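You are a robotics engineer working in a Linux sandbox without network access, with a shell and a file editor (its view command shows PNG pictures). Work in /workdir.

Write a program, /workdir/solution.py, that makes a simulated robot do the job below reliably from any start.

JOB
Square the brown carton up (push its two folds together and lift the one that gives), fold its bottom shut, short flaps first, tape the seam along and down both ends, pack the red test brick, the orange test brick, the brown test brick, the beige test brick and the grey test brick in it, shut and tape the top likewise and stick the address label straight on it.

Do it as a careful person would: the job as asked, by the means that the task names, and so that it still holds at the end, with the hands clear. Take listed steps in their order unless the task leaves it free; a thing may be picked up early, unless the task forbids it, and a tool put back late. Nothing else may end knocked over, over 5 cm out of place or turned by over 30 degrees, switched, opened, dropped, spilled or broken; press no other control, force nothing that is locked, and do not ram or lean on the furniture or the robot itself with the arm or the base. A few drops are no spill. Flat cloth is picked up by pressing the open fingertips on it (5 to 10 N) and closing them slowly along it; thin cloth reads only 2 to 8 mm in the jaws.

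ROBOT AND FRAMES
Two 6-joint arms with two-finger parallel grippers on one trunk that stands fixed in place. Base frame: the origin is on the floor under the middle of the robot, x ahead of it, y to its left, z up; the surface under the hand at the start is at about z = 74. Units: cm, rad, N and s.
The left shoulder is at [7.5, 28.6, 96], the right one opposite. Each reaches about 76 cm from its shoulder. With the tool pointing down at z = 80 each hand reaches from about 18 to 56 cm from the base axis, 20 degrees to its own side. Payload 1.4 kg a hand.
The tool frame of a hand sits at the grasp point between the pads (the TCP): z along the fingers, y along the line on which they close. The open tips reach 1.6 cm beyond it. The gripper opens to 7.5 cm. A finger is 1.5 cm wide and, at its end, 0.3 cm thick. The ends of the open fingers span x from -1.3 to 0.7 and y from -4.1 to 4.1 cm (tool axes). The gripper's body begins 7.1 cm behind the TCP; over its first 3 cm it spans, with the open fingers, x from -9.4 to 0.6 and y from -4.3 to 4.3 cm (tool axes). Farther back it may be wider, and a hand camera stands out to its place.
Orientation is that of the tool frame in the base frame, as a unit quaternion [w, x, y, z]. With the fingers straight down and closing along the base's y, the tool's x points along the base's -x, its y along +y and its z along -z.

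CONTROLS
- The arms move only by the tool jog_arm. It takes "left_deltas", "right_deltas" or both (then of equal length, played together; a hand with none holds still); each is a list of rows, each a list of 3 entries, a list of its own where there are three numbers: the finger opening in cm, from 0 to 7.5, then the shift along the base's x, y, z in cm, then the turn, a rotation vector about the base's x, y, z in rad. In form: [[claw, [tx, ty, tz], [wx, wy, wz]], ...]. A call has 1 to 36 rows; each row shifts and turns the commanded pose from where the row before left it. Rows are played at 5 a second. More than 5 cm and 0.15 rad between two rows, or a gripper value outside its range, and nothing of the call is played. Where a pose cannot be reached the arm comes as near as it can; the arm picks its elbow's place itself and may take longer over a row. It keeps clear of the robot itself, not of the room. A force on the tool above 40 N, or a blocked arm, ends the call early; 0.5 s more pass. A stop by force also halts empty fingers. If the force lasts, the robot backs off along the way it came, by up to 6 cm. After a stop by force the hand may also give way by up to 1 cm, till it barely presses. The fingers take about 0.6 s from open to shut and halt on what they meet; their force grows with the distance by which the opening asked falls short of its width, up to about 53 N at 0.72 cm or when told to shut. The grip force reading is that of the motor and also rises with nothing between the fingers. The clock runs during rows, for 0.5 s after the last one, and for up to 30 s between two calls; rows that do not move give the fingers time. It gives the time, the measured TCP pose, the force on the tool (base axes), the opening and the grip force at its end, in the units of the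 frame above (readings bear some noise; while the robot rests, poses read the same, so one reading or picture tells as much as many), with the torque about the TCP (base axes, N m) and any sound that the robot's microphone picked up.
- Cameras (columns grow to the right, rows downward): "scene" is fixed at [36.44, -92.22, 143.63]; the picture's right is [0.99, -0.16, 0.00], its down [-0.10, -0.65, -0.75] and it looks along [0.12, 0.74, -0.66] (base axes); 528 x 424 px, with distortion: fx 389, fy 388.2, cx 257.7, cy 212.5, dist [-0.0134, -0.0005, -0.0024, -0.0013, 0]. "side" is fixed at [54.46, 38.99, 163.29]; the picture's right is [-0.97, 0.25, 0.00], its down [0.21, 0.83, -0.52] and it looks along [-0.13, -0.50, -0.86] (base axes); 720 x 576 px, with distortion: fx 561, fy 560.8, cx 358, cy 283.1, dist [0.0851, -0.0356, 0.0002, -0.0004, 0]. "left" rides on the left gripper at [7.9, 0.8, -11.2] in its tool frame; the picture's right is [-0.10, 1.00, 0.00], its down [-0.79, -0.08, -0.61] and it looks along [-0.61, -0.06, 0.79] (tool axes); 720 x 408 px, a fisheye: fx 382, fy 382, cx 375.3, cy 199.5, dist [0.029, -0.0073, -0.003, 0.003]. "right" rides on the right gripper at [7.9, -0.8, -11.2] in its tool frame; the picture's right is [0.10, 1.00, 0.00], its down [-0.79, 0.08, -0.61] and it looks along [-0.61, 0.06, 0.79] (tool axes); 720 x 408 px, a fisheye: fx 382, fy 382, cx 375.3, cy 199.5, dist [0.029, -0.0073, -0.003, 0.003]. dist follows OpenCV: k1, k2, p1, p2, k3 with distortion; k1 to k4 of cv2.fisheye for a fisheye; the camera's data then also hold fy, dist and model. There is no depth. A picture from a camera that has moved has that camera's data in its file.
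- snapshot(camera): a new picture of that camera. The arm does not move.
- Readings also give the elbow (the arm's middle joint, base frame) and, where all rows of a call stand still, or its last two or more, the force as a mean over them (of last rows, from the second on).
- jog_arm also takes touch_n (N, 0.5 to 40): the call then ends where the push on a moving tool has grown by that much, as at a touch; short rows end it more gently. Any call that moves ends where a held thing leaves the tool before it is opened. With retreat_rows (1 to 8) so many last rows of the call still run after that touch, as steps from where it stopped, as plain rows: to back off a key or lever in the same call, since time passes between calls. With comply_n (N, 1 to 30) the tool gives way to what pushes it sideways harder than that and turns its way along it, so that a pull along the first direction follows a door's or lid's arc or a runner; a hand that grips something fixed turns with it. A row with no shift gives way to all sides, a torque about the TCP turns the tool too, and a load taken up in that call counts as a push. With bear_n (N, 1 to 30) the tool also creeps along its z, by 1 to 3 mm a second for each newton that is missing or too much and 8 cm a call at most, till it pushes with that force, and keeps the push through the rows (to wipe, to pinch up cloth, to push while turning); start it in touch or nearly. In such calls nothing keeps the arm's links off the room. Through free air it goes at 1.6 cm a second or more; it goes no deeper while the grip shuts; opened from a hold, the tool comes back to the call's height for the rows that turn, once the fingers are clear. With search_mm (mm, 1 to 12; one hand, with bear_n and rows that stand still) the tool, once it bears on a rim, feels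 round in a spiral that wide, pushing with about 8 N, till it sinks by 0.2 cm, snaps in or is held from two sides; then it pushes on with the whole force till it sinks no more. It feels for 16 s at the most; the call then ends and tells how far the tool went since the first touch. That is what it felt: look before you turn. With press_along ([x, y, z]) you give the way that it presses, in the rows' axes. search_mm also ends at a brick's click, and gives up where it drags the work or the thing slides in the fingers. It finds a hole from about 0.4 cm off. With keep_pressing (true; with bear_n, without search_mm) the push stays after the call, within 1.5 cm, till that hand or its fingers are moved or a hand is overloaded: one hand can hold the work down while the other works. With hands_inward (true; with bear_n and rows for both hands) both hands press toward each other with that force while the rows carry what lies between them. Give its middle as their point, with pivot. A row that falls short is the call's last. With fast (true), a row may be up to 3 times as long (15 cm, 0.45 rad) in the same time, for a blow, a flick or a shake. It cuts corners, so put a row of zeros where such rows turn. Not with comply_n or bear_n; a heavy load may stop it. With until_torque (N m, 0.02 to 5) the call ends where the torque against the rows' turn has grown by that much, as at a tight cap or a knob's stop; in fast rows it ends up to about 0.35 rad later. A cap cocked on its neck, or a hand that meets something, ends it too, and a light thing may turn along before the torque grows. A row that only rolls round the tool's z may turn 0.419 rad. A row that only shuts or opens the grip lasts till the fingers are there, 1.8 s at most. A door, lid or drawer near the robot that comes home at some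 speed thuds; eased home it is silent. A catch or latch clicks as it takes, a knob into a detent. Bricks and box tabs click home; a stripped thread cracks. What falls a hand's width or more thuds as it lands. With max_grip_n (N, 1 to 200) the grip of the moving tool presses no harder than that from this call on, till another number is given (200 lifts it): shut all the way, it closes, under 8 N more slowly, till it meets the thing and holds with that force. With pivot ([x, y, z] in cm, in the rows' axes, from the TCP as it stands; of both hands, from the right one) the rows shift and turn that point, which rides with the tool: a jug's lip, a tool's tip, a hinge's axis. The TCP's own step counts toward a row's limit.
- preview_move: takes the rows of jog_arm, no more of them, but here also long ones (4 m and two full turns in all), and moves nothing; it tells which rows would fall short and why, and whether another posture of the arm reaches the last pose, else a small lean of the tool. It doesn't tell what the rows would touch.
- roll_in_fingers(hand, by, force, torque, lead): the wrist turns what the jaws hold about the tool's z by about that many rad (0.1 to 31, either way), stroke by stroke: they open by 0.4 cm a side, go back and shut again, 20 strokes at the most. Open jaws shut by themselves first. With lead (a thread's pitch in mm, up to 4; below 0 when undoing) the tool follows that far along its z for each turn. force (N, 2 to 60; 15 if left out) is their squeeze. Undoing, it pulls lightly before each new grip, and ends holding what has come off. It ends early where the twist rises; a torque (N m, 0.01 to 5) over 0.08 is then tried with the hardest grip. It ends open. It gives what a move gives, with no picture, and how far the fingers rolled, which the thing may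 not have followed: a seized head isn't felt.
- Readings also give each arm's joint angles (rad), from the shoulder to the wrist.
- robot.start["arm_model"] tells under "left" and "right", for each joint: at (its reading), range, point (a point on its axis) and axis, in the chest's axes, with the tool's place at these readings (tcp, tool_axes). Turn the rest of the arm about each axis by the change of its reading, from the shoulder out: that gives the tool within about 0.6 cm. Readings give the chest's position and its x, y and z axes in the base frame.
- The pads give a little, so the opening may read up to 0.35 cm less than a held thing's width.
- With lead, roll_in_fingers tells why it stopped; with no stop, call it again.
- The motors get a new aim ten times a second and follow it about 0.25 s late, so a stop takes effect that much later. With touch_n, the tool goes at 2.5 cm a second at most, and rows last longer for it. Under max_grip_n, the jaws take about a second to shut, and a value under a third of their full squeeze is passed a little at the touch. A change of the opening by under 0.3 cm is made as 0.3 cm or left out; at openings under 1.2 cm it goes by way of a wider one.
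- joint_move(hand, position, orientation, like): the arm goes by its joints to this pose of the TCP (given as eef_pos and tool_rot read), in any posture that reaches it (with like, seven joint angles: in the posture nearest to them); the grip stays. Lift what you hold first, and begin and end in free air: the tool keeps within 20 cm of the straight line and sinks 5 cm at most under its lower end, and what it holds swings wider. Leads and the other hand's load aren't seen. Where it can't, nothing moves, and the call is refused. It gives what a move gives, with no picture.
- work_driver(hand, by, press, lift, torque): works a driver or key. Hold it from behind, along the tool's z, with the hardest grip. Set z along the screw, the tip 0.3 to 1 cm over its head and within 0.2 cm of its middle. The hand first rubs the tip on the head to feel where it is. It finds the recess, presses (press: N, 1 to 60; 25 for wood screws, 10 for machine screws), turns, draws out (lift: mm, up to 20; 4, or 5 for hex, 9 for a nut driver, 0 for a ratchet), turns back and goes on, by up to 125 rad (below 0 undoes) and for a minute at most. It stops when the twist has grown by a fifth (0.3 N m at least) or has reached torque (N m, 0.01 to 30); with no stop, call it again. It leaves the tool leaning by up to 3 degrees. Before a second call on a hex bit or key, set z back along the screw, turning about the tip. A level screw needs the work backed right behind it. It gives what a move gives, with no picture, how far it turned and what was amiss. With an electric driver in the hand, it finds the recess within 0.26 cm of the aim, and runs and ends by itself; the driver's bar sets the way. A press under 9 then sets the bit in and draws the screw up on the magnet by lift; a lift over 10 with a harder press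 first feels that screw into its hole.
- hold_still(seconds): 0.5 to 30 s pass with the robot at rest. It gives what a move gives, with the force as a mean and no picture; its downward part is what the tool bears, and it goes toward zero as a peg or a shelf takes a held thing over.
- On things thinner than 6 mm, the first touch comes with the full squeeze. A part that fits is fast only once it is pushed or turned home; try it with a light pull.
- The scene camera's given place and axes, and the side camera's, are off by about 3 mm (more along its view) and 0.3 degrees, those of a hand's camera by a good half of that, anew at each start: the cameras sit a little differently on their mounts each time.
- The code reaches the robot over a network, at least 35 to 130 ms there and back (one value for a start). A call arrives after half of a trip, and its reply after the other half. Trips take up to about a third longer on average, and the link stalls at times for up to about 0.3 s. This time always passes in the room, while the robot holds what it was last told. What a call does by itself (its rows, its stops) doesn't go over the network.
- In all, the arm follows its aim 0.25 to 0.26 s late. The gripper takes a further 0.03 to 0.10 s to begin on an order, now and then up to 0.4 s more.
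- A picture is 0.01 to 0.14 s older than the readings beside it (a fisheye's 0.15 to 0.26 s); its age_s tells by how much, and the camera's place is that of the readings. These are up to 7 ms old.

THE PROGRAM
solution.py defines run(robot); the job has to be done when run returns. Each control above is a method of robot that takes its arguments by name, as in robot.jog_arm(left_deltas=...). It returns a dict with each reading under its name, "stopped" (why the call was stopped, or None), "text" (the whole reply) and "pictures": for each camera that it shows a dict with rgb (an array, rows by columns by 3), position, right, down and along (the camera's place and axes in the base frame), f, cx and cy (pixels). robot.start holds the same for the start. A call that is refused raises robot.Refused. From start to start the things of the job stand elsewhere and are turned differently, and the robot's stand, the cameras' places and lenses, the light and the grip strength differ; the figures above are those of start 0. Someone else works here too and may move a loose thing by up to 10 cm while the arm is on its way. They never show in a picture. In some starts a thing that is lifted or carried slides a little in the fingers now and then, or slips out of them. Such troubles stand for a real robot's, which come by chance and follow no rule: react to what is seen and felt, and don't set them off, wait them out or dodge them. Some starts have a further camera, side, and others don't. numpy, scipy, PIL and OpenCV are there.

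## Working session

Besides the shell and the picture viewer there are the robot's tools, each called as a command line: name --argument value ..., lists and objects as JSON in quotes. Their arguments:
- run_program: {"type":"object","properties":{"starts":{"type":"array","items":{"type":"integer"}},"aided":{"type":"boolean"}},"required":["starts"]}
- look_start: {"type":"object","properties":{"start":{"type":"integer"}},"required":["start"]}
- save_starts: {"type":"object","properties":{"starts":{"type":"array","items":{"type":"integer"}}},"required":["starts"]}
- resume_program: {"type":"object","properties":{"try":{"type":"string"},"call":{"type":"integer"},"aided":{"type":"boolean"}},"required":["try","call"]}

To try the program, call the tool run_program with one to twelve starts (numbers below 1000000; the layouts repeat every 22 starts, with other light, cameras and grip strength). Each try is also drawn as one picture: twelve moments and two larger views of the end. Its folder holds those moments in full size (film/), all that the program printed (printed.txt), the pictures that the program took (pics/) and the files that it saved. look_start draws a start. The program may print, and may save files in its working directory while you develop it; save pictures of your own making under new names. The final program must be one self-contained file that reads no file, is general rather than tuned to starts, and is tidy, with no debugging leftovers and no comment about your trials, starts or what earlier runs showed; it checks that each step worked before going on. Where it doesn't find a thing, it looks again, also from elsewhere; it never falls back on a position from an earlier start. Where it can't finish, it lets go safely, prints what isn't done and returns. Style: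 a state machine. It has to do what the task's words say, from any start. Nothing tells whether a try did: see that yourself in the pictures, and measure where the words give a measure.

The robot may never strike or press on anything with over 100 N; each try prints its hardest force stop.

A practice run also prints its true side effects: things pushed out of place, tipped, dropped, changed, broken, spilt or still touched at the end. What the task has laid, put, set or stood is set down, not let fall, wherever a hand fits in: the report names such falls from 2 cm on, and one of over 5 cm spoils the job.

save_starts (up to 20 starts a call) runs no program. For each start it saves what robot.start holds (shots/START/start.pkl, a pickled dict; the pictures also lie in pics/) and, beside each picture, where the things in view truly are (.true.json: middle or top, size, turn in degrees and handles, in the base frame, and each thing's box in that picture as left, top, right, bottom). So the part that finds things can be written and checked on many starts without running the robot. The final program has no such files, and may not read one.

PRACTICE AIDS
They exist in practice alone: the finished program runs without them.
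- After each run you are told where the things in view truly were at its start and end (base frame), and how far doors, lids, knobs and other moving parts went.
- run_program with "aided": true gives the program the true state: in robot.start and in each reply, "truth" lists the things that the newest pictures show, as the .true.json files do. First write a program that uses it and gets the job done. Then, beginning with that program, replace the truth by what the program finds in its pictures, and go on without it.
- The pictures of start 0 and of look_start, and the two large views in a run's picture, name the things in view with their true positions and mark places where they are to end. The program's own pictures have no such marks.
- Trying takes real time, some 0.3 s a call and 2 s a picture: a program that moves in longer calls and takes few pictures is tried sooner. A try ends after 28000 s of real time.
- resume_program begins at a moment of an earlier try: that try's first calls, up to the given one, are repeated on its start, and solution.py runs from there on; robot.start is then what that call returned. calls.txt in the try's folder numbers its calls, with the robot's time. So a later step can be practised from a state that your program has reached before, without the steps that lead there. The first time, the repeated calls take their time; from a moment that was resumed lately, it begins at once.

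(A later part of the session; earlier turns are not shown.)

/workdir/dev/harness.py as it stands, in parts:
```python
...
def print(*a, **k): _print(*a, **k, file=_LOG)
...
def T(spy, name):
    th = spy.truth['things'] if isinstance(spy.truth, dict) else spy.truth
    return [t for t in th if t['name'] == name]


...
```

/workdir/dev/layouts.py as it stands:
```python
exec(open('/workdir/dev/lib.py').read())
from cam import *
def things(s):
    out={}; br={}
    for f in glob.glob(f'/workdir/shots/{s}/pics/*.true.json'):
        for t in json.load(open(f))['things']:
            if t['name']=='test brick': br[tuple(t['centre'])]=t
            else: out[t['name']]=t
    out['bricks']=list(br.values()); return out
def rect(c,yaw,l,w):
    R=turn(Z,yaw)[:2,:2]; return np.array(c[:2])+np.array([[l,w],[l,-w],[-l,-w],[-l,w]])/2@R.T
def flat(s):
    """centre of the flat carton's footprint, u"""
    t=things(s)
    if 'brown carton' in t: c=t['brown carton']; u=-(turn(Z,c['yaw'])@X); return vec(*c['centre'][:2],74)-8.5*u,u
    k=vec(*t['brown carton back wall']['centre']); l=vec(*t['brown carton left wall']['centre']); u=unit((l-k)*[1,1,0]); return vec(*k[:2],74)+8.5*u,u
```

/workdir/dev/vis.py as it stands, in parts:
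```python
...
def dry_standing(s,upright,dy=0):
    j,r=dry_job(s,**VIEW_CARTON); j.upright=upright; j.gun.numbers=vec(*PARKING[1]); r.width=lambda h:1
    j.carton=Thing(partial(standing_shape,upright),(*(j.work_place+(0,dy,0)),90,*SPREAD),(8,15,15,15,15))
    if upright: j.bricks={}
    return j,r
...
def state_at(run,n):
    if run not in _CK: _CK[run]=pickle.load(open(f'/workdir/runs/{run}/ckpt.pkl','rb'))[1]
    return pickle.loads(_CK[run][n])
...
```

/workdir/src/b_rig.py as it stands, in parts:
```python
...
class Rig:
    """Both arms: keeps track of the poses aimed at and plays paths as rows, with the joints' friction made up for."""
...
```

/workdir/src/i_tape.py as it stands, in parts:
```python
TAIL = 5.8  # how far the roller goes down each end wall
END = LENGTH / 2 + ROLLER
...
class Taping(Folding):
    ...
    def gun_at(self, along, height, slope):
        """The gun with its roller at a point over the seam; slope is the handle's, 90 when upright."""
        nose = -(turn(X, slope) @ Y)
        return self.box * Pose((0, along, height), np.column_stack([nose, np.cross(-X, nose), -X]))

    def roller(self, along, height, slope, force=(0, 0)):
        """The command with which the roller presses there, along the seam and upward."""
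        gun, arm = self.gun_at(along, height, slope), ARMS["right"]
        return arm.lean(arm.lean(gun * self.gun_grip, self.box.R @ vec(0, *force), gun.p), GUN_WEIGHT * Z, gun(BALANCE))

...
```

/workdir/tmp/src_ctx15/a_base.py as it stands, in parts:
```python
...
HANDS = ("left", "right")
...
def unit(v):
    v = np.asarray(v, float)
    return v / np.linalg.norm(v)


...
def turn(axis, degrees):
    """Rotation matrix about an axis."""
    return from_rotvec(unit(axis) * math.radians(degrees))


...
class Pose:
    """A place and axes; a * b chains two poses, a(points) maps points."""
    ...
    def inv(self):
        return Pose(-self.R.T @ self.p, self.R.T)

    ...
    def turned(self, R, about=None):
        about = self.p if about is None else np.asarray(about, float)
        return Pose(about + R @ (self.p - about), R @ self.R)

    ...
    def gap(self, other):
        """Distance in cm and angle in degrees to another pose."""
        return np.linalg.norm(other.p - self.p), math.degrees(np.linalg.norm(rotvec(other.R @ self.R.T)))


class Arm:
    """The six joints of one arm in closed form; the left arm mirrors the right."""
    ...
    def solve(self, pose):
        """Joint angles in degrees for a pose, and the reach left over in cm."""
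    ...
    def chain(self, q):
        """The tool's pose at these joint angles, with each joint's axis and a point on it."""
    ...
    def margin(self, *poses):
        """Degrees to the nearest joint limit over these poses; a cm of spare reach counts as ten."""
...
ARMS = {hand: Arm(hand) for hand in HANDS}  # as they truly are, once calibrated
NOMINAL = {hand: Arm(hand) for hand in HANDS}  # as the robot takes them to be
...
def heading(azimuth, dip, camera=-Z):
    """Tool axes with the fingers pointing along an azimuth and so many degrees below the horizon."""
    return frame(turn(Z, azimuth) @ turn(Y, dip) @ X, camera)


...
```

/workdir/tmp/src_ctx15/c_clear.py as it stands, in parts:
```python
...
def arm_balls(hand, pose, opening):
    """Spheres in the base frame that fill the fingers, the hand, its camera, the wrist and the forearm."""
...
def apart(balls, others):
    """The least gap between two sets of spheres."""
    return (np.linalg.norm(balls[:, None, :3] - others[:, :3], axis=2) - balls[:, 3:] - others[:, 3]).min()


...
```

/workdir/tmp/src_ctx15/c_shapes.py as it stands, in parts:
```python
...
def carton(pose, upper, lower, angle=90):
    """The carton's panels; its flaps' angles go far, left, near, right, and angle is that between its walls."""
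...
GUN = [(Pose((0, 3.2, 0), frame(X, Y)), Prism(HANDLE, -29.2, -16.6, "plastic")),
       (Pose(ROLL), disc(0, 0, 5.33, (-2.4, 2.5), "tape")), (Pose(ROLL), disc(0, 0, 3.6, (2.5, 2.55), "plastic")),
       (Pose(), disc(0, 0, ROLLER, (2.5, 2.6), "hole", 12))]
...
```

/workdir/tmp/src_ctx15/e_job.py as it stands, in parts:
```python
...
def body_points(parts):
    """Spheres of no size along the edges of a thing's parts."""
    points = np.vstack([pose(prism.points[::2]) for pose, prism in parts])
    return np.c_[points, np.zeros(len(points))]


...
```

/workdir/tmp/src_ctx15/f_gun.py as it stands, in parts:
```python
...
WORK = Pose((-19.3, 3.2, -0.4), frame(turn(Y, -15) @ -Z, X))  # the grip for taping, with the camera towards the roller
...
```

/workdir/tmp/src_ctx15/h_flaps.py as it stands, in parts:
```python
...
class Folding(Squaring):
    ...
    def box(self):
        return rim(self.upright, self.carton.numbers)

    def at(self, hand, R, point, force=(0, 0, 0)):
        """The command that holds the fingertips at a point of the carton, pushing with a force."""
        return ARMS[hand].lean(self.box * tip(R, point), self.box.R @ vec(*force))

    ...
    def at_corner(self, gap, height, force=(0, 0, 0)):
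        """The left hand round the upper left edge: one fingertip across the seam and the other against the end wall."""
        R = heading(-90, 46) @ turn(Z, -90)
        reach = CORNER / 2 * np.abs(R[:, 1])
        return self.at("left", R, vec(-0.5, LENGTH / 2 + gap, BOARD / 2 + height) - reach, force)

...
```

```bash
cd /workdir; grep -h "roll \[13.6 -5.8 40\|roll \[13.6 -0.9\|roll \[11.2\|roll \[ 9\. " runs/07[0-4]*/log.txt | grep -v "\-4[0-9] left" | sed -E 's/ -> \[[^]]*\]//; s/ h [0-9]+//' | cut -c1-150 | head -70
```

```text
   #273 roll [13.6 -5.8 40. ] rips 16 true [-0.6 13.  -5.6] axis [ 0.08 -0.02] F [-1.  6. -0.] box [ 0.8 -0.2] 3 left [5.3 9.2 1.2]
   #545 roll [13.6 -5.8 40. ] rips 17 true [-0.5 13.2 -7.4] axis [ 0.05 -0.03] F [-2.  5. -1.] box [ 0.5 -0.7] 1 left [ 5.1 10.6  1. ]
   #277 roll [13.6 -5.8 40. ] rips 14 true [-1.2 14.9 -3.2] axis [0.76 0.03] F [-1.  4.  3.] box [ 7.5 -1.4] 41 left [ 5.7 10.8  0.3]
   #187 roll [13.6 -5.8 40. ] rips 15 true [-0.3 13.3 -6.7] axis [ 0.05 -0.02] F [-0.  6. -1.] box [ 0.4 -0.4] 1 left [5.4 9.6 0.9]
   #203 roll [ 9.   1.4 48. ] rips 10 true [0.1 3.8 1.7] axis [ 0.01 -0.  ] F [ 1. -3.  5.] box [0.1 0.5] 1 left [-0.2 10.3 -0.4]
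   #332 roll [ 9.   1.4 48. ] rips 12 true [-0.1  8.   1.8] axis [ 0.01 -0.04] F [-2. -1.  5.] box [0.5 0.3] -1 left [ 4.8 10.2  4.2]
   #335 roll [11.2  1.4 42. ] rips 13 true [-0.2 10.2  1.7] axis [ 0.   -0.03] F [-0. -2.  5.] box [0.5 0.3] -1 left [3.4 6.6 1.4]
   #338 roll [13.6 -0.9 40. ] rips 14 true [-0.5 13.2 -1.3] axis [ 0.01 -0.03] F [ 1.  7. -2.] box [0.5 0.3] -1 left [3.3 6.6 1.4]
   #339 roll [13.6 -5.8 40. ] rips 15 true [-0.5 13.2 -6.5] axis [ 0.02 -0.02] F [0. 3. 0.] box [ 0.5 -0. ] -1 left [3.4 6.6 1.5]
   #181 roll [ 9.   1.4 48. ] rips 9 true [0.5 3.4 1.7] axis [-0.03 -0.01] F [ 0. -2.  3.] box [-1.  1.] -1 left [ 0.4  9.7 -1.4]
   #240 roll [ 9.   1.4 48. ] rips 9 true [0.7 5.4 1.7] axis [-0.03 -0.  ] F [-0. -2.  1.] box [-1.1  1. ] -1 left [ 0.5 10.5  1. ]
   #300 roll [ 9.   1.4 48. ] rips 11 true [1.2 5.1 1.7] axis [-0.04 -0.02] F [-1. -2.  0.] box [-1.2  1.1] -0 left [ 0.6 10.6  0.5]
   #380 roll [ 9.   1.4 48. ] rips 10 true [0.5 5.7 1.7] axis [-0.03  0.  ] F [-1. -2.  1.] box [-1.1  1. ] -1 left [ 0.8 10.8  0.4]
   #187 roll [ 9.   1.4 48. ] rips 10 true [1.1 3.4 1.7] axis [-0.04 -0.02] F [-0. -2.  3.] box [0.1 0.8] -1 left [-0.7 11.1  0.6]
   #248 roll [ 9.   1.4 48. ] rips 9 true [0.5 3.6 1.6] axis [-0.04 -0.  ] F [-0. -1.  1.] box [0.2 0.7] -1 left [-0.8 11.   0.4]
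   #307 roll [ 9.   1.4 48. ] rips 9 true [0.6 3.8 1.6] axis [-0.02 -0.01] F [-1. -1.  2.] box [0.2 0.7] -1 left [-0.8 11.   0.5]
   #372 roll [ 9.   1.4 48. ] rips 8 true [0.1 4.1 1.7] axis [-0.05 -0.02] F [-2. -1.  2.] box [0.2 0.4] -1 left [-0.9 11.3  0.4]
   #436 roll [ 9.   1.4 48. ] rips 7 true [-0.2  4.5  1.7] axis [-0.05 -0.01] F [-2. -3. -1.] box [0.2 0.3] -1 left [-0.7 11.   0.8]
   #203 roll [ 9.   1.4 48. ] rips 7 true [-2.   9.8  1.7] axis [-0.04 -0.03] F [ 1. -2.  7.] box [ 1.9 -1.1] -3 left [ 3.  12.7  1.8]
   #206 roll [11.2  1.4 42. ] rips 7 true [-3.  13.9 -1.5] axis [-0.07  0.02] F [-0. -2.  1.] box [ 1.7 -1.3] -4 left [2.5 7.3 1. ]
   #209 roll [13.6 -0.9 40. ] rips 7 true [-3.9 13.3 -0.9] axis [-0.02  0.01] F [ 0.  2. -2.] box [ 1.7 -1.3] -4 left [2.5 7.4 0.9]
   #210 roll [13.6 -5.8 40. ] rips 7 true [-2.8 13.4 -6.2] axis [-0.03 -0.01] F [-2.  4.  0.] box [ 1.7 -0.4] -4 left [2.4 7.4 0.9]
   #213 roll [13.6 -0.9 40. ] rips 7 true [-2.9 13.3 -0.9] axis [-0.04 -0.02] F [-0.  5. -1.] box [ 1.7 -0.3] -4 left [2.3 7.4 1. ]
   #214 roll [13.6 -5.8 40. ] rips 7 true [-2.9 13.2 -6. ] axis [-0.03 -0.02] F [-1.  7. -0.] box [ 1.7 -0.1] -4 left [2.3 7.4 1. ]
   #282 roll [ 9.   1.4 48. ] rips 11 true [-1.4  9.   1.7] axis [-0.02 -0.02] F [ 0. -2.  6.] box [ 0.7 -0.2] -3 left [ 4.4 11.   4. ]
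   #285 roll [11.2  1.4 42. ] rips 11 true [-1.7 11.4  1.7] axis [-0.02 -0.01] F [-1. -3.  5.] box [ 0.7 -0.2] -3 left [4.7 9.9 1. ]
   #288 roll [13.6 -0.9 40. ] rips 11 true [-2.2 13.2 -0.8] axis [ 0.04 -0.01] F [-1.  4. -1.] box [ 1.  -0.3] -1 left [ 4.8 10.   1. ]
   #289 roll [13.6 -5.8 40. ] rips 11 true [-1.9 13.2 -5.7] axis [ 0.03 -0.01] F [-0.  6. -0.] box [1.1 0.3] -1 left [ 4.6 10.   1. ]
   #292 roll [13.6 -0.9 40. ] rips 11 true [-2.1 13.2 -0.7] axis [ 0.05 -0.01] F [-1.  5. -1.] box [1.3 0.3] 0 left [ 4.7 10.   1. ]
   #293 roll [13.6 -5.8 40. ] rips 11 true [-1.8 13.1 -5.7] axis [ 0.06 -0.01] F [-2.  7.  0.] box [1.3 0.6] 0 left [ 4.7 10.1  0.9]
   #363 roll [ 9.   1.4 48. ] rips 14 true [-1.5  9.   1.8] axis [-0.09 -0.06] F [ 1. -1.  6.] box [ 1.5 -0.8] -7 left [ 2.3 12.7  2. ]
   #366 roll [11.2  1.4 42. ] rips 14 true [-1.6 10.8  1.7] axis [-0.09 -0.05] F [-1. -2.  6.] box [ 1.5 -0.9] -7 left [ 3.2 11.5  0.4]
   #369 roll [13.6 -0.9 40. ] rips 14 true [-3.  13.2 -1.7] axis [0.09 0.02] F [-1.  2. -2.] box [ 0.6 -3.4] -1 left [ 4.5 16.2 -9.4]
   #370 roll [13.6 -5.8 40. ] rips 14 true [-2.1 13.2 -6.6] axis [0.12 0.02] F [-1.  2.  0.] box [ 0.5 -3.1] 1 left [ 5.2 18.5 -9.4]
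   #373 roll [13.6 -0.9 40. ] rips 14 true [-1.9 13.3 -0.5] axis [ 0.19 -0.01] F [-1.  2. -2.] box [ 0. -4.] 3 left [  6.4  24.1 -15.6]
   #374 roll [13.6 -5.8 40. ] rips 14 true [-0.9 13.3 -5.4] axis [ 0.23 -0.02] F [-1.  3.  0.] box [ 0.1 -3.9] 5 left [  7.5  27.2 -15.5]
   #180 roll [ 9.   1.4 48. ] rips 10 true [0.5 7.6 1.6] axis [ 0.04 -0.02] F [-2. -4.  2.] box [-0.3  1.6] 0 left [5.9 9.2 4. ]
   #183 roll [11.2  1.4 42. ] rips 11 true [-0.1  9.3  1.5] axis [ 0.05 -0.01] F [-2. -5.  2.] box [-0.4  1.7] 0 left [5.4 7.  0.7]
   #245 roll [ 9.   1.4 48. ] rips 11 true [0.6 7.9 1.6] axis [ 0.04 -0.03] F [-0. -2.  5.] box [-0.4  1.8] 0 left [6.  8.6 4.1]
   #248 roll [11.2  1.4 42. ] rips 12 true [-0.   9.6  1.5] axis [ 0.05 -0.01] F [-2. -3.  4.] box [-0.3  1.7] 0 left [4.9 4.9 0.9]
   #251 roll [13.6 -0.9 40. ] rips 13 true [-0.6 13.2 -1.9] axis [0.04 0.  ] F [-2.  4. -2.] box [-0.1  1.3] 0 left [5.2 5.  0.7]
   #252 roll [13.6 -5.8 40. ] rips 14 true [-0.8 13.2 -6.9] axis [ 0.07 -0.01] F [-1.  4. -1.] box [-0.1  0.8] 0 left [5.2 5.  0.7]
   #314 roll [ 9.   1.4 48. ] rips 10 true [0.6 8.1 1.5] axis [ 0.04 -0.03] F [-2. -3.  3.] box [-0.4  1.7] 0 left [6.2 9.1 4.2]
   #317 roll [11.2  1.4 42. ] rips 13 true [0.1 9.9 1.5] axis [ 0.04 -0.01] F [-1. -3.  4.] box [-0.5  1.7] 0 left [6.1 6.9 0.8]
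   #320 roll [13.6 -0.9 40. ] rips 14 true [ 0.2 13.1 -1.3] axis [ 0.09 -0.04] F [-1.  4. -0.] box [-0.3  1.7] 1 left [6.1 6.9 0.7]
   #321 roll [13.6 -5.8 40. ] rips 14 true [ 0.2 13.4 -1.9] axis [ 0.12 -0.07] F [-5. -1.  4.] box [-0.2  0.8] 1 left [6.  7.1 0.7]
   #401 roll [ 9.   1.4 48. ] rips 10 true [0.4 7.8 1.6] axis [ 0.03 -0.02] F [-1. -2.  4.] box [-0.1  1.6] -0 left [5.5 8.7 4.1]
   #404 roll [11.2  1.4 42. ] rips 12 true [-0.2 10.1  1.5] axis [ 0.03 -0.01] F [-2. -4.  3.] box [0.  1.4] -0 left [4.  3.4 0.8]
   #407 roll [13.6 -0.9 40. ] rips 13 true [-0.5 12.9 -1. ] axis [ 0.03 -0.01] F [-0.  6. -1.] box [0.2 1. ] -0 left [4.  3.3 0.8]
   #408 roll [13.6 -5.8 40. ] rips 15 true [-0.3 13.  -6.2] axis [ 0.04 -0.02] F [-0.  3.  0.] box [0.2 0.9] -0 left [4.  3.3 0.8]
   #468 roll [ 9.   1.4 48. ] rips 10 true [0.7 7.7 1.6] axis [ 0.05 -0.02] F [-0. -2.  5.] box [-0.3  1.8] 1 left [6.  8.7 4.3]
   #471 roll [11.2  1.4 42. ] rips 11 true [0.2 9.7 1.6] axis [ 0.05 -0.01] F [-2. -4.  2.] box [-0.3  1.5] 1 left [4.5 3.6 1. ]
   #474 roll [13.6 -0.9 40. ] rips 12 true [-0.3 13.2 -1.2] axis [ 0.05 -0.01] F [-2.  3. -4.] box [-0.   1.1] 1 left [4.6 3.9 0.8]
   #475 roll [13.6 -5.8 40. ] rips 13 true [-0.1 13.2 -6.4] axis [ 0.05 -0.01] F [-1.  4.  0.] box [-0.   0.9] 1 left [4.6 3.9 0.8]
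   #211 roll [ 9.   1.4 48. ] rips 11 true [-0.6  8.   1.7] axis [ 0.03 -0.01] F [-1. -3.  5.] box [2.  0.8] 0 left [3.6 9.8 4.1]
   #214 roll [11.2  1.4 42. ] rips 12 true [-0.9  9.8  1.7] axis [ 0.03 -0.01] F [-1. -2.  4.] box [2.  0.8] 0 left [1.9 4.9 0.3]
   #299 roll [ 9.   1.4 48. ] rips 11 true [-0.4  7.9  1.7] axis [ 0.04 -0.01] F [-1. -1.  5.] box [2.  0.8] 0 left [3.7 9.7 4. ]
   #302 roll [11.2  1.4 42. ] rips 12 true [-0.5 10.1  1.7] axis [ 0.04 -0.  ] F [-1. -3.  4.] box [1.9 0.9] 0 left [2.2 4.6 0.2]
   #305 roll [13.6 -0.9 40. ] rips 13 true [-0.4 12.9 -0.9] axis [ 0.03 -0.01] F [-1.  5. -1.] box [1.9 0.9] 0 left [2.3 4.7 0.3]
   #306 roll [13.6 -5.8 40. ] rips 15 true [-0.4 13.2 -6.2] axis [ 0.04 -0.01] F [-0.  5. -0.] box [2.  0.9] 0 left [2.2 4.7 0.3]
   #188 roll [ 9.   1.4 48. ] rips 11 true [-0.7  8.1  1.7] axis [0.01 0.01] F [-2. -3.  3.] box [0.7 0.3] -0 left [ 5.  10.1  4. ]
   #191 roll [11.2  1.4 42. ] rips 12 true [-1.   9.9  1.7] axis [0.02 0.02] F [-3. -4.  2.] box [0.7 0.3] -0 left [3.3 5.1 0.5]
   #259 roll [ 9.   1.4 48. ] rips 10 true [-1.   7.7  1.7] axis [0.03 0.02] F [-1. -2.  4.] box [0.7 0.1] 0 left [ 5.1 10.7  4.1]
   #262 roll [11.2  1.4 42. ] rips 11 true [-1.4  9.7  1.8] axis [0.04 0.03] F [-2. -3.  2.] box [0.7 0.1] 0 left [3.4 5.6 0.5]
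   #322 roll [ 9.   1.4 48. ] rips 10 true [-0.7  7.4  1.8] axis [ 0.06 -0.01] F [-1. -3.  4.] box [0.6 0.2] 0 left [ 5.  10.2  4.4]
   #325 roll [11.2  1.4 42. ] rips 11 true [-1.1  9.2  1.7] axis [0.05 0.  ] F [-0. -4.  3.] box [0.6 0.2] 0 left [3.2 5.1 0.6]
   #387 roll [ 9.   1.4 48. ] rips 11 true [-0.9  7.2  1.7] axis [0.05 0.02] F [-2. -4.  2.] box [0.7 0.2] 1 left [ 5.  10.2  4.1]
   #390 roll [11.2  1.4 42. ] rips 12 true [-1.   9.1  1.8] axis [0.05 0.02] F [-2. -5. -0.] box [0.7 0.2] 1 left [3.1 5.  0.5]
   #451 roll [ 9.   1.4 48. ] rips 11 true [-0.8  7.2  1.7] axis [0.04 0.01] F [-2. -4.  2.] box [0.7 0.3] -0 left [4.9 9.8 4.3]
   #454 roll [11.2  1.4 42. ] rips 12 true [-1.2  9.4  1.7] axis [0.04 0.02] F [-2. -4.  2.] box [0.7 0.3] -0 left [3.4 4.7 0.5]
```

```bash
cd /workdir; grep -h "stopped in row" runs/074_*/log.txt | cut -c1-200; cat > tmp/t59.py <<'E'
exec(open('/workdir/dev/vis.py').read())
rows=[]
for run,last in (('074_start231',184),('074_start234',215),('074_start238',191),('074_start225',186)):
    state_at(run,30); seen=set()
    for n in range(21,last):
        st=state_at(run,n); L=st['last']
        for h in HANDS:
            key=(h,L['time'])
            if key in seen: continue
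            seen.add(key)
            q=np.degrees(np.delete(L[h+'_joint angles'],2)); arm=NOMINAL[h]; cmd=arm.solve(Pose(*st['sent'][h]))[0]
            tool,axes,pts=arm.chain(q); F=np.array(L.get(h+'_mean force',L[h+'_wrist_force'])); M=100*np.array(L[h+'_moment'])
            tau=-(np.cross(axes,tool.p-pts)@F+axes@M)
            rows.append((cmd-q,tau,run,n,h,q,cmd,F))
print([k for k in L if k.startswith('left')])
D=np.array([r[0] for r in rows]); T=np.array([r[1] for r in rows])
for k in range(6):
    A=np.c_[T[:,k],np.ones(len(T))]; c=np.linalg.lstsq(A,D[:,k],rcond=None)[0]; res=D[:,k]-A@c
    print(k,'K %.0f'%(1/c[0]),'model %.0f'%Arm.SPRINGS[k],'off %.2f'%c[1],'sd dq %.2f res %.2f med %.2f'%(D[:,k].std(),res.std(),np.median(abs(res))))
err=[]
for r in rows:
    est=r[5]+r[1]/Arm.SPRINGS+Rig.SAG; a=NOMINAL[r[4]]; err.append((a.chain(est)[0].gap(a.chain(r[6])[0]),a.chain(r[5])[0].gap(a.chain(r[6])[0])))
err=np.array(err); print(np.percentile(err[:,0,0],[50,75,90,99]),np.percentile(err[:,0,1],[50,75,90,99]),np.percentile(err[:,1,0],[50,75,90,99]))
E
python3 tmp/t59.py
```

```text
#187 t426 jog l p[ 38.5 -23.4  94.4] F[-0.  1.  1.] w5.51 | r p[ 55.3 -52.4 102. ] F[-7.  8. -7.] w2.18 stopped in row 11 (left hand): the held thing left the tool; the commanded pose is now the measu
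#341 t814 jog r p[ 33.2 -73.8  77.1] F[-2.  2.  0.] w2.18 stopped in row 4 (left hand): the held thing left the tool; the commanded pose is now the measured one
#405 t992 jog l p[ 33.7 -23.5  90.5] F[ 1.  0. -2.] w0.00 | r p[ 45.  -49.3  88.7] F[  7. -15.  -3.] w0.00 stops so far: 1 // stopped in row 25 (left hand): the arm was blocked (hand on something outs
#498 t1178 jog r p[48.4 -9.7 91.8] F[-10.  -4.  -3.] w0.00 stops so far: 1 // stopped in row 5 (right hand): the held thing left the tool; the commanded pose is now the measured one
#419 t982 jog l p[68.4 27.  78.9] F[-1. -1.  2.] w2.64 stops so far: 1, the hardest at 40 N // stopped in row 1 (left hand): the force on the tool passed its limit at 40 N (the readings are from after
['left_eef_pos', 'left_tool_rot', 'left_wrist_force', 'left_moment', 'left_grip_width', 'left_grip_force', 'left_joint angles', 'left_elbow']
0 K 226 model 140 off 0.08 sd dq 0.49 res 0.36 med 0.23
1 K 144 model 140 off 0.31 sd dq 1.86 res 0.96 med 0.66
2 K 193 model 140 off -0.62 sd dq 1.32 res 0.91 med 0.52
3 K 78 model 17 off 0.94 sd dq 2.61 res 2.30 med 1.48
4 K 28 model 17 off -0.10 sd dq 1.89 res 1.24 med 0.74
5 K 25 model 17 off -0.10 sd dq 1.24 res 0.81 med 0.43
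[1.77 3.19 4.44 7.27] [ 4.19  7.44 10.63 16.69] [0.86 3.03 5.32 9.05]
```

```bash
cd /workdir; cat > tmp/t60.py <<'E'
exec(open('/workdir/dev/vis.py').read())
def fore_frame(hand,pose):
    arm=ARMS[hand]; _,axes,at=arm.chain(arm.solve(pose)[0]); x=unit(turn(axes[2],arm.FORE_TILT)@(at[3]-at[2]))
    return Pose(at[2],np.column_stack([x,axes[2],np.cross(x,axes[2])]))
def rate(j,v,u,az,dip=12,roll=-50,slope=40,twist=0):
    H=j.at('left',heading(az,dip)@turn(Z,roll),(v,u,.9)); C=j.at('left',heading(az,dip)@turn(Z,roll),(v,u,.9),(0,0,-10)); F=fore_frame('left',H).inv(); lat=-99; body=99
    for al,h,s in ((11.2,1.37,slope+2),(END+.9,1.4,slope),(END+.7,-TAIL,slope)):
        G=j.gun_at(al,h,s); G=G.turned(turn(j.box.R[:,1],twist)); p=F(G((-29.2,3.2,0))); lat=max(lat,p[1])
        pts=body_points([(G*a,b) for a,b in GUN[1:]]); body=min(body,apart(arm_balls('left',H,0),pts))
    return round(-lat,1),round(min(ARMS['left'].margin(H),ARMS['left'].margin(C))),round(body,1)
if __name__=='__main__':
  for up in (False,True):
    j,r=dry_standing(4,up); j.gun_grip=WORK
    for pl in ((44.5,-26,28),(42,-27,20),(42,-26,28),(42,-29,28),(44.5,-29,28),(42,-26,33),(41,-29,33),(44.5,-32,28),(42,-32,28)):
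        j.carton.numbers[:3]=pl
        mr=[round(ARMS['right'].margin(j.roller(*a))) for a in ((-END-5,2,95),(-END-2,-TAIL,107),(-END,0,107,(7,0)),(END+.9,1.4,40),(END+.7,-TAIL,40),(END+6,-TAIL,70))]
        print(up,pl,'R',mr,'corner',round(ARMS['left'].margin(j.at_corner(0,0),j.at_corner(0,0,(0,-2.5,-10)))),[rate(j,*c) for c in ((3.9,5.5,-128),(6,5.5,-128),(3.9,5.5,-138),(5.5,7.5,-134))])
E
python3 tmp/t60.py | sed 's/np.float64//g; s/(\([-0-9.]*\))/\1/g'; grep -n "def find_work_place" -A16 src/g_square.py
```

```text
False (44.5, -26, 28) R [27, 23, 16, 34, 34, 41] corner 39 [(7.6, 26, 4.4), (8.6, 23, 6.3), (7.8, -7, 5.7), (9.1, 18, 5.7)]
False (42, -27, 20) R [29, 24, 18, 26, 26, 44] corner 45 [(4.8, 10, 4.4), (5.8, -3, 6.3), (4.9, -41, 5.6), (6.3, -16, 5.7)]
False (42, -26, 28) R [26, 21, 14, 29, 29, 40] corner 37 [(8.2, 28, 4.4), (9.3, 26, 6.3), (8.5, 15, 5.7), (9.7, 20, 5.7)]
False (42, -29, 28) R [23, 18, 12, 31, 30, 36] corner 35 [(9.2, 30, 4.4), (10.3, 28, 6.3), (9.6, 0, 5.7), (10.8, 22, 5.7)]
False (44.5, -29, 28) R [24, 20, 13, 36, 31, 38] corner 37 [(8.5, 17, 4.4), (9.7, 8, 6.3), (8.9, -21, 5.7), (10.1, 4, 5.7)]
False (42, -26, 33) R [23, 18, 12, 32, 29, 36] corner 31 [(10.5, 33, 4.4), (11.7, 31, 6.3), (11.0, 23, 5.7), (12.1, 25, 5.7)]
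False (41, -29, 33) R [19, 15, 9, 31, 24, 33] corner 29 [(11.8, 36, 4.4), (12.9, 34, 6.3), (12.4, 26, 5.7), (13.4, 28, 5.7)]
False (44.5, -32, 28) R [14, 18, 11, 39, 26, 35] corner 35 [(9.4, 0, 4.4), (10.6, -9, 6.3), (9.9, -37, 5.7), (11.1, -11, 5.7)]
False (42, -32, 28) R [20, 16, 10, 33, 24, 33] corner 34 [(10.1, 19, 4.4), (11.3, 11, 6.3), (10.6, -17, 5.7), (11.7, 10, 5.7)]
True (44.5, -26, 28) R [27, 23, 16, 34, 28, 27] corner 39 [(7.6, 26, 4.4), (8.6, 25, 6.3), (7.8, 1, 5.7), (9.1, 19, 5.7)]
True (42, -27, 20) R [29, 24, 18, 26, 26, 31] corner 45 [(4.8, 17, 4.4), (5.8, 4, 6.3), (4.9, -32, 5.7), (6.3, -8, 5.7)]
True (42, -26, 28) R [26, 21, 14, 29, 26, 24] corner 37 [(8.2, 28, 4.4), (9.3, 26, 6.3), (8.5, 18, 5.7), (9.7, 20, 5.7)]
True (42, -29, 28) R [23, 18, 12, 28, 20, 20] corner 35 [(9.2, 30, 4.4), (10.3, 28, 6.3), (9.6, 7, 5.7), (10.8, 22, 5.7)]
True (44.5, -29, 28) R [24, 20, 13, 30, 21, 22] corner 37 [(8.5, 23, 4.4), (9.7, 13, 6.3), (8.9, -14, 5.7), (10.1, 11, 5.7)]
True (42, -26, 33) R [23, 18, 12, 28, 19, 20] corner 31 [(10.5, 33, 4.4), (11.7, 31, 6.3), (11.0, 23, 5.7), (12.1, 25, 5.7)]
True (41, -29, 33) R [19, 15, 9, 23, 13, 15] corner 29 [(11.8, 36, 4.4), (12.9, 34, 6.3), (12.4, 26, 5.7), (13.4, 28, 5.7)]
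True (44.5, -32, 28) R [22, 18, 11, 24, 15, 18] corner 35 [(9.4, 4, 4.4), (10.6, -4, 6.3), (9.9, -31, 5.7), (11.1, -5, 5.7)]
True (42, -32, 28) R [20, 16, 10, 23, 13, 16] corner 34 [(10.1, 23, 4.4), (11.3, 15, 6.3), (10.6, -11, 5.7), (11.7, 15, 5.7)]
46:    def find_work_place(self):
47-        """Where the carton stands while it is folded, taped and packed."""
48-        for y in range(-26, -38, -1):
49-            if clearance(body_points(carton(level((44.5, y, TABLE + WALL), SEAM), SPREAD, SHUT)), self.obstacles()) > 4.5:
50-                break
51-        return vec(44.5, y, SEAM)
52-
53-    def clear_gun(self):
54-        """Moves the gun out of the way of the carton and the hands."""
55-        room = Block(on_table(self.squaring_place()) * Pose(-11 * Y), (29, 46, 40))
56-        lying = Block(on_table(self.carton.numbers) * Pose(-8.5 * Y), (28, 43, 40))
57-        self.move_gun(next((p for p in PARKING if clearance(body_points(gun_shape(p)), [room, lying]) > 0.5), PARKING[-1]))
58-
59-    def slide_carton(self):
60-        """Slides the flat carton under the open fingertips of the right hand to where it can be squared up."""
61-        rig, arm, goal = self.rig, ARMS["right"], self.squaring_place()
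62-        if np.allclose(goal, self.carton.numbers[:3]):
```

```bash
cd /workdir && wc -l src/* && cat src/a_base.py src/b_rig.py
```

```text
   203 src/a_base.py
   158 src/b_rig.py
    65 src/c_clear.py
   163 src/c_shapes.py
   337 src/d_eyes.py
   144 src/e_job.py
    79 src/f_gun.py
   219 src/g_square.py
   271 src/h_flaps.py
   181 src/i_tape.py
   201 src/j_pack.py
   130 src/k_label.py
   140 src/z_job.py
  2291 total
import itertools
import math
import re
from collections import Counter
from contextlib import suppress
from functools import lru_cache, partial

import cv2
import numpy as np
from scipy.optimize import least_squares
from scipy.spatial.transform import Rotation

X, Y, Z = np.eye(3)
HANDS = ("left", "right")
OPEN = 7.5
TABLE = 74.0
TIP = np.array([0, 0, 1.6])


def vec(*v):
    return np.array(v, float)


def unit(v):
    v = np.asarray(v, float)
    return v / np.linalg.norm(v)


def from_rotvec(v):
    return cv2.Rodrigues(np.array(v, float))[0]


def rotvec(R):
    return Rotation.from_matrix(R).as_rotvec()


def turn(axis, degrees):
    """Rotation matrix about an axis."""
    return from_rotvec(unit(axis) * math.radians(degrees))


def frame(z, x_hint):
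    """Tool axes with the fingers along z and the camera's side towards x_hint."""
    z = unit(z)
    x = unit(np.asarray(x_hint, float) - z * np.dot(x_hint, z))
    return np.column_stack([x, np.cross(z, x), z])


def wrap(degrees, period=360.0):
    return (degrees + period / 2) % period - period / 2


class Pose:
    """A place and axes; a * b chains two poses, a(points) maps points."""

    def __init__(self, p=(0, 0, 0), R=None):
        self.p = np.array(p, float)
        self.R = np.eye(3) if R is None else np.array(R, float)

    def __mul__(self, other):
        return Pose(self.p + self.R @ other.p, self.R @ other.R)

    def __call__(self, points):
        return np.asarray(points, float) @ self.R.T + self.p

    def inv(self):
        return Pose(-self.R.T @ self.p, self.R.T)

    def shifted(self, d):
        return Pose(self.p + np.asarray(d, float), self.R)

    def turned(self, R, about=None):
        about = self.p if about is None else np.asarray(about, float)
        return Pose(about + R @ (self.p - about), R @ self.R)

    def towards(self, other, t):
        return Pose(self.p + t * (other.p - self.p), from_rotvec(t * rotvec(other.R @ self.R.T)) @ self.R)

    def gap(self, other):
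        """Distance in cm and angle in degrees to another pose."""
        return np.linalg.norm(other.p - self.p), math.degrees(np.linalg.norm(rotvec(other.R @ self.R.T)))


class Arm:
    """The six joints of one arm in closed form; the left arm mirrors the right."""

    LIMITS = np.array([[-148, 173], [-88, 118], [14, 175], [-88, 88], [2, 178], [-118, 118]], float)
    RESERVE = np.array([[3, -3], [3, -3], [12, -3], [3, -3], [3, -3], [3, -3]], float)
    SPRINGS = np.radians([8000, 8000, 8000, 1000, 1000, 1000])  # N cm per degree
    UPPER, FORE, FORE_TILT, WRIST, HAND, OFFSET = 26.4, 25.22, 13.76, 7.4, 16.63, 4.4

    def __init__(self, hand, error=np.zeros(9)):
        self.sign = 1 if hand == "right" else -1
        self.calibrate(error)

    def calibrate(self, error):
        """error holds the degrees by which each joint stands beyond its reading, then the tool's shift in mid reach."""
        self.offsets = np.array(error[:6], float)
        self.limits = self.LIMITS + self.offsets[:, None]
        self.base = vec(6, -30 * self.sign, 96)
        middle = Pose((38, -18 * self.sign, 85), frame(-Z, -X))
        self.base = self.base + middle.p + error[6:9] - self.chain(self.solve(middle)[0] + self.offsets)[0].p

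    def solve(self, pose):
        """Joint angles in degrees for a pose, and the reach left over in cm."""
        x, _, z = pose.R.T
        wrist = pose.p - self.OFFSET * x - self.HAND * z - self.base
        out = unit(vec(wrist[0], wrist[1], 0))
        pitch = math.atan2(-z[2], z @ out)
        yaw = math.asin(np.clip(z @ np.cross(Z, out), -1, 1))
        under = -math.sin(pitch) * out - math.cos(pitch) * Z
        roll = math.atan2(np.cross(under, x) @ z, under @ x)
        r, h = wrist @ out - 2 - self.WRIST * math.cos(pitch), wrist[2] + self.WRIST * math.sin(pitch)
        span = math.hypot(r, h)
        bend = math.acos(np.clip((span ** 2 - self.UPPER ** 2 - self.FORE ** 2) / (2 * self.UPPER * self.FORE), -1, 1))
        lean = math.atan2(r, h) - math.atan2(self.FORE * math.sin(bend), self.UPPER + self.FORE * math.cos(bend))
        swing, lean, bend, pitch, yaw, roll = np.degrees([math.atan2(out[1], out[0]), lean, bend, pitch, yaw, roll])
        elbow = bend + self.FORE_TILT
        q = vec(self.sign * swing, lean, elbow, wrap(pitch - lean - elbow + 90), 90 - self.sign * yaw, self.sign * roll)
        return q, self.UPPER + self.FORE - span

    def chain(self, q):
        """The tool's pose at these joint angles, with each joint's axis and a point on it."""
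        s = self.sign
        R, at = turn(Z, s * q[0]), self.base
        axes, points = [s * Z], [at]
        links = [(2 * X, Y, q[1]), (self.UPPER * Z, Y, q[2] - 90),
                 (self.FORE * (turn(Y, -self.FORE_TILT) @ X), Y, q[3]),
                 (self.WRIST * X, -s * Z, q[4] - 90), (0 * X, s * X, q[5])]
        for link, axis, angle in links:
            at = at + R @ link
            axes.append(R @ axis)
            points.append(at)
            R = R @ turn(axis, angle)
        tool = Pose(at, R) * Pose((self.HAND, 0, -self.OFFSET), frame(X, -Z))
        return tool, np.array(axes), np.array(points)

    def lean(self, pose, force, at=None):
        """The command under which the soft arm rests at a pose while it exerts a force at a point."""
        q, _ = self.solve(pose)
        tool, axes, points = self.chain(q)
        at = pose(TIP) if at is None else at
        bent = self.chain(q + np.cross(axes, at - points) @ force / self.SPRINGS)[0]
        return bent * tool.inv() * pose

    def nearest(self, pose):
        """The pose itself if it is within reach, else one that keeps its fingertips and gives up some of its turn."""
        low, high = (self.limits + self.RESERVE).T
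        q, spare = self.solve(pose)
        if spare > 0 and (low <= q).all() and (q <= high).all():
            return pose

        def miss(angles):
            tool = self.chain(angles)[0]
            return np.r_[tool(TIP) - pose(TIP), 4 * rotvec(tool.R @ pose.R.T)]

        return self.chain(least_squares(miss, np.clip(q, low + 0.1, high - 0.1), bounds=(low, high), max_nfev=25).x)[0]

    def swing(self, start, end):
        """The poses, one a row, on the way from one pose to another with every joint turning evenly."""
        a, b = (self.solve(self.nearest(pose))[0] for pose in (start, end))
        count = max(1, math.ceil(np.abs(b - a).max() / 6))
        return [self.chain(a + (i + 1) / count * (b - a))[0] for i in range(count)]

    def margin(self, *poses):
        """Degrees to the nearest joint limit over these poses; a cm of spare reach counts as ten."""
        worst = np.inf
        for pose in poses:
            q, spare = self.solve(pose)
            worst = min(worst, (q - self.limits[:, 0]).min(), (self.limits[:, 1] - q).min(), 10 * spare)
        return worst


ARMS = {hand: Arm(hand) for hand in HANDS}  # as they truly are, once calibrated
NOMINAL = {hand: Arm(hand) for hand in HANDS}  # as the robot takes them to be


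def tip(R, point):
    """The tool pose with these axes whose fingertips are at a point."""
    return Pose(np.asarray(point, float) - R @ TIP, R)


def heading(azimuth, dip, camera=-Z):
    """Tool axes with the fingers pointing along an azimuth and so many degrees below the horizon."""
    return frame(turn(Z, azimuth) @ turn(Y, dip) @ X, camera)


def plumb(ahead, left):
    """Tool axes with the camera to the left and the fingers pointing down, swung ahead and left by so many degrees."""
    return turn(Y, -ahead) @ turn(X, left) @ frame(-Z, Y)


def level(point, yaw):
    return Pose(point, turn(Z, yaw))


def yaw_of(pose):
    return math.degrees(math.atan2(pose.R[1, 0], pose.R[0, 0]))


def nudge(step):
    """A small pose from a shift in cm and a rotation vector in degrees."""
    return Pose(step[:3], from_rotvec(np.radians(step[3:6])))


class Setback(Exception):
    """A step did not work out; the state named, or else the same one, is to be tried next."""

    def __init__(self, reason, state=None):
        super().__init__(reason)
        self.state = state


class Rig:
    """Both arms: keeps track of the poses aimed at and plays paths as rows, with the joints' friction made up for."""

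    FRICTION = vec(0.27, 0.9, 0.35, 0.57, 0.47, 0.42)  # degrees by which each joint trails its command
    SAG = vec(0, 0.15, -0.8, 0, 0, 0)

    def __init__(self, robot):
        self.robot = robot
        self.last = robot.start
        self.aim = {h: self.pose(h) for h in HANDS}
        self.sent = {h: self.reading(h) for h in HANDS}
        self.drag = {h: np.zeros(6) for h in HANDS}
        self.claw = {h: OPEN for h in HANDS}
        self.heard = Counter()

    def reading(self, hand):
        w, x, y, z = self.last[hand + "_tool_rot"]
        return Pose(self.last[hand + "_eef_pos"], Rotation.from_quat([x, y, z, w]).as_matrix())

    def joints(self, hand):
        return np.degrees(np.delete(self.last[hand + "_joint angles"], 2))

    def pose(self, hand):
        return ARMS[hand].chain(self.joints(hand) + ARMS[hand].offsets)[0]

    def calibrate(self, hand, error):
        arm = ARMS[hand]
        motors = arm.solve(self.aim[hand])[0] - arm.offsets
        arm.calibrate(error)
        self.aim[hand] = arm.chain(motors + arm.offsets)[0]

    def force(self, hand):
        return np.array(self.last.get(hand + "_mean force", self.last[hand + "_wrist_force"]))

    def width(self, hand):
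        return self.last[hand + "_grip_width"]

    def commands(self, hand, poses):
        """What to command for these poses: each joint leads by its friction, in the way that it goes."""
        arm, out = ARMS[hand], []
        low, high = (arm.LIMITS + arm.RESERVE / 2).T
        before = arm.solve(self.aim[hand])[0]
        for pose in poses:
            q = arm.solve(pose)[0]
            self.drag[hand] = np.clip(self.drag[hand] + np.clip(3 * (q - before), -0.7, 0.7), -1, 1)
            motors = q - arm.offsets + self.drag[hand] * self.FRICTION + self.SAG
            out.append(NOMINAL[hand].chain(np.clip(motors, low, high))[0])
            before = q
        return out

    def even(self, paths):
        """The same paths, of one length and with every step that is too long for a row split up."""
        out, before = {h: [] for h in paths}, dict(self.aim)
        for k in range(max(map(len, paths.values()))):
            step = {h: path[min(k, len(path) - 1)] for h, path in paths.items()}
            gaps = [before[h].gap(pose) for h, (pose, _) in step.items()]
            n = max(1, *(math.ceil(max(d / 3.6, a / 6.5)) for d, a in gaps))
            for h, (pose, claw) in step.items():
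                out[h] += [(before[h].towards(pose, (i + 1) / n), claw) for i in range(n)]
                before[h] = pose
        return out

    def jog(self, paths):
        """One call with these rows. Gives the number of rows that were played."""
        sent = {h: self.commands(h, [pose for pose, _ in path]) for h, path in paths.items()}
        rows = {h + "_deltas": [[float(claw), (b.p - a.p).tolist(), rotvec(b.R @ a.R.T).tolist()]
                                for a, b, (_, claw) in zip([self.sent[h]] + sent[h], sent[h], path)] for h, path in paths.items()}
        try:
            self.last = self.robot.jog_arm(**rows)
        except self.robot.Refused as refusal:
            raise Setback(f"a move was refused: {refusal}") from refusal
        self.heard.update(re.findall(r"\w+", self.last.get("heard") or ""))
        ended = re.search(r"(?:out of reach.*?|stopped in )row (\d+)", self.last["text"])
        played = min(int(ended[1]) if ended else np.inf, *map(len, paths.values()))
        for hand, path in paths.items():
            (self.aim[hand], self.claw[hand]), self.sent[hand] = path[played - 1], sent[hand][played - 1]
        return played

    def play(self, paths):
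        """Plays, for each hand named, a list of (pose, opening), one a row. Tells whether all rows ran.

        It goes on after a row that falls just short, and after a stop because open fingers have lost touch with something.
        Any stop takes the push off both hands; that of a hand which was not at fault is built up again."""
        paths, ran = self.even({h: [(ARMS[h].nearest(pose), claw) for pose, claw in path] for h, path in paths.items()}), True
        for _ in range(12):
            count = max(map(len, paths.values()))
            played = self.jog({h: path[:math.ceil(count / math.ceil(count / 36))] for h, path in paths.items()})
            text, paths = self.last["text"], {h: path[played:] for h, path in paths.items()}
            short = re.search(r"\(row \d+: (.*?); short by ([\d.]+) cm", text)
            if self.last["stopped"]:
                parted = any(f"({h} hand): the held thing left" in text and self.claw[h] > 0 for h in HANDS)
                going = [h for h in HANDS if parted or (ran and h not in paths and f"({h} hand)" not in text)]
                paths, ran = {h: [(self.aim[h], self.claw[h]), *paths.get(h, [])] for h in going}, ran and parted
                self.aim, self.sent = {h: self.pose(h) for h in HANDS}, {h: self.reading(h) for h in HANDS}
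                if not paths:
                    return False
                paths = self.even(paths)
            elif "out of reach" in text and (not short or "meet" in short[1] or float(short[2]) > 1):
                return False
            elif played == count:
                return ran
        return False

    def move(self, speed=3.0, spin=6.0, rest=1, claws=None, **goals):
        """Takes the hands named through their poses in straight lines, in step with each other."""
        goals = {h: [g] if isinstance(g, Pose) else list(g) for h, g in goals.items()}
        claws = {**self.claw, **(claws or {})}
        paths = {h: [] for h in goals}
        here = dict(self.aim)
        for k in range(max(len(g) for g in goals.values())):
            there = {h: g[min(k, len(g) - 1)] for h, g in goals.items()}
            gaps = [here[h].gap(there[h]) for h in goals]
            n = max(1, *(math.ceil(max(d / speed, a / spin) - 1e-6) for d, a in gaps))
            for h in goals:
                paths[h] += [(here[h].towards(there[h], (i + 1) / n), claws[h]) for i in range(n)]
            here = there
        return self.play({h: path + [path[-1]] * rest for h, path in paths.items()})

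    def grip(self, hand, claw, rows=3):
        return self.play({hand: [(self.aim[hand], claw)] * rows})

    def wait(self, seconds):
        self.last = self.robot.hold_still(seconds=seconds)

    def glide(self, claws=None, **goals):
        """Takes the hands named through their poses with every joint turning evenly."""
        claws, paths = {**self.claw, **(claws or {})}, {}
        for hand, goal in goals.items():
            stops = [self.aim[hand], *([goal] if isinstance(goal, Pose) else goal)]
            poses = [pose for a, b in zip(stops, stops[1:]) for pose in ARMS[hand].swing(a, b)]
            paths[hand] = [(pose, claws[hand]) for pose in poses + poses[-1:]]
        return self.play(paths)

    def settle(self, within=0.35, **expected):
        """In free air, corrects the command till the tools are read where they are expected."""
        expected = {hand: ARMS[hand].nearest(pose) for hand, pose in expected.items()}
        for _ in range(2):
            goals = {}
            for hand, pose in expected.items():
                distance, angle = self.pose(hand).gap(pose)
                if distance > within or angle > 2:
                    goals[hand] = self.aim[hand]
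                    self.aim[hand] = self.pose(hand) * pose.inv() * self.aim[hand]
                    self.sent[hand] = self.commands(hand, [self.aim[hand]])[0]
            if not goals:
                break
            self.move(**goals, speed=1.5)
```

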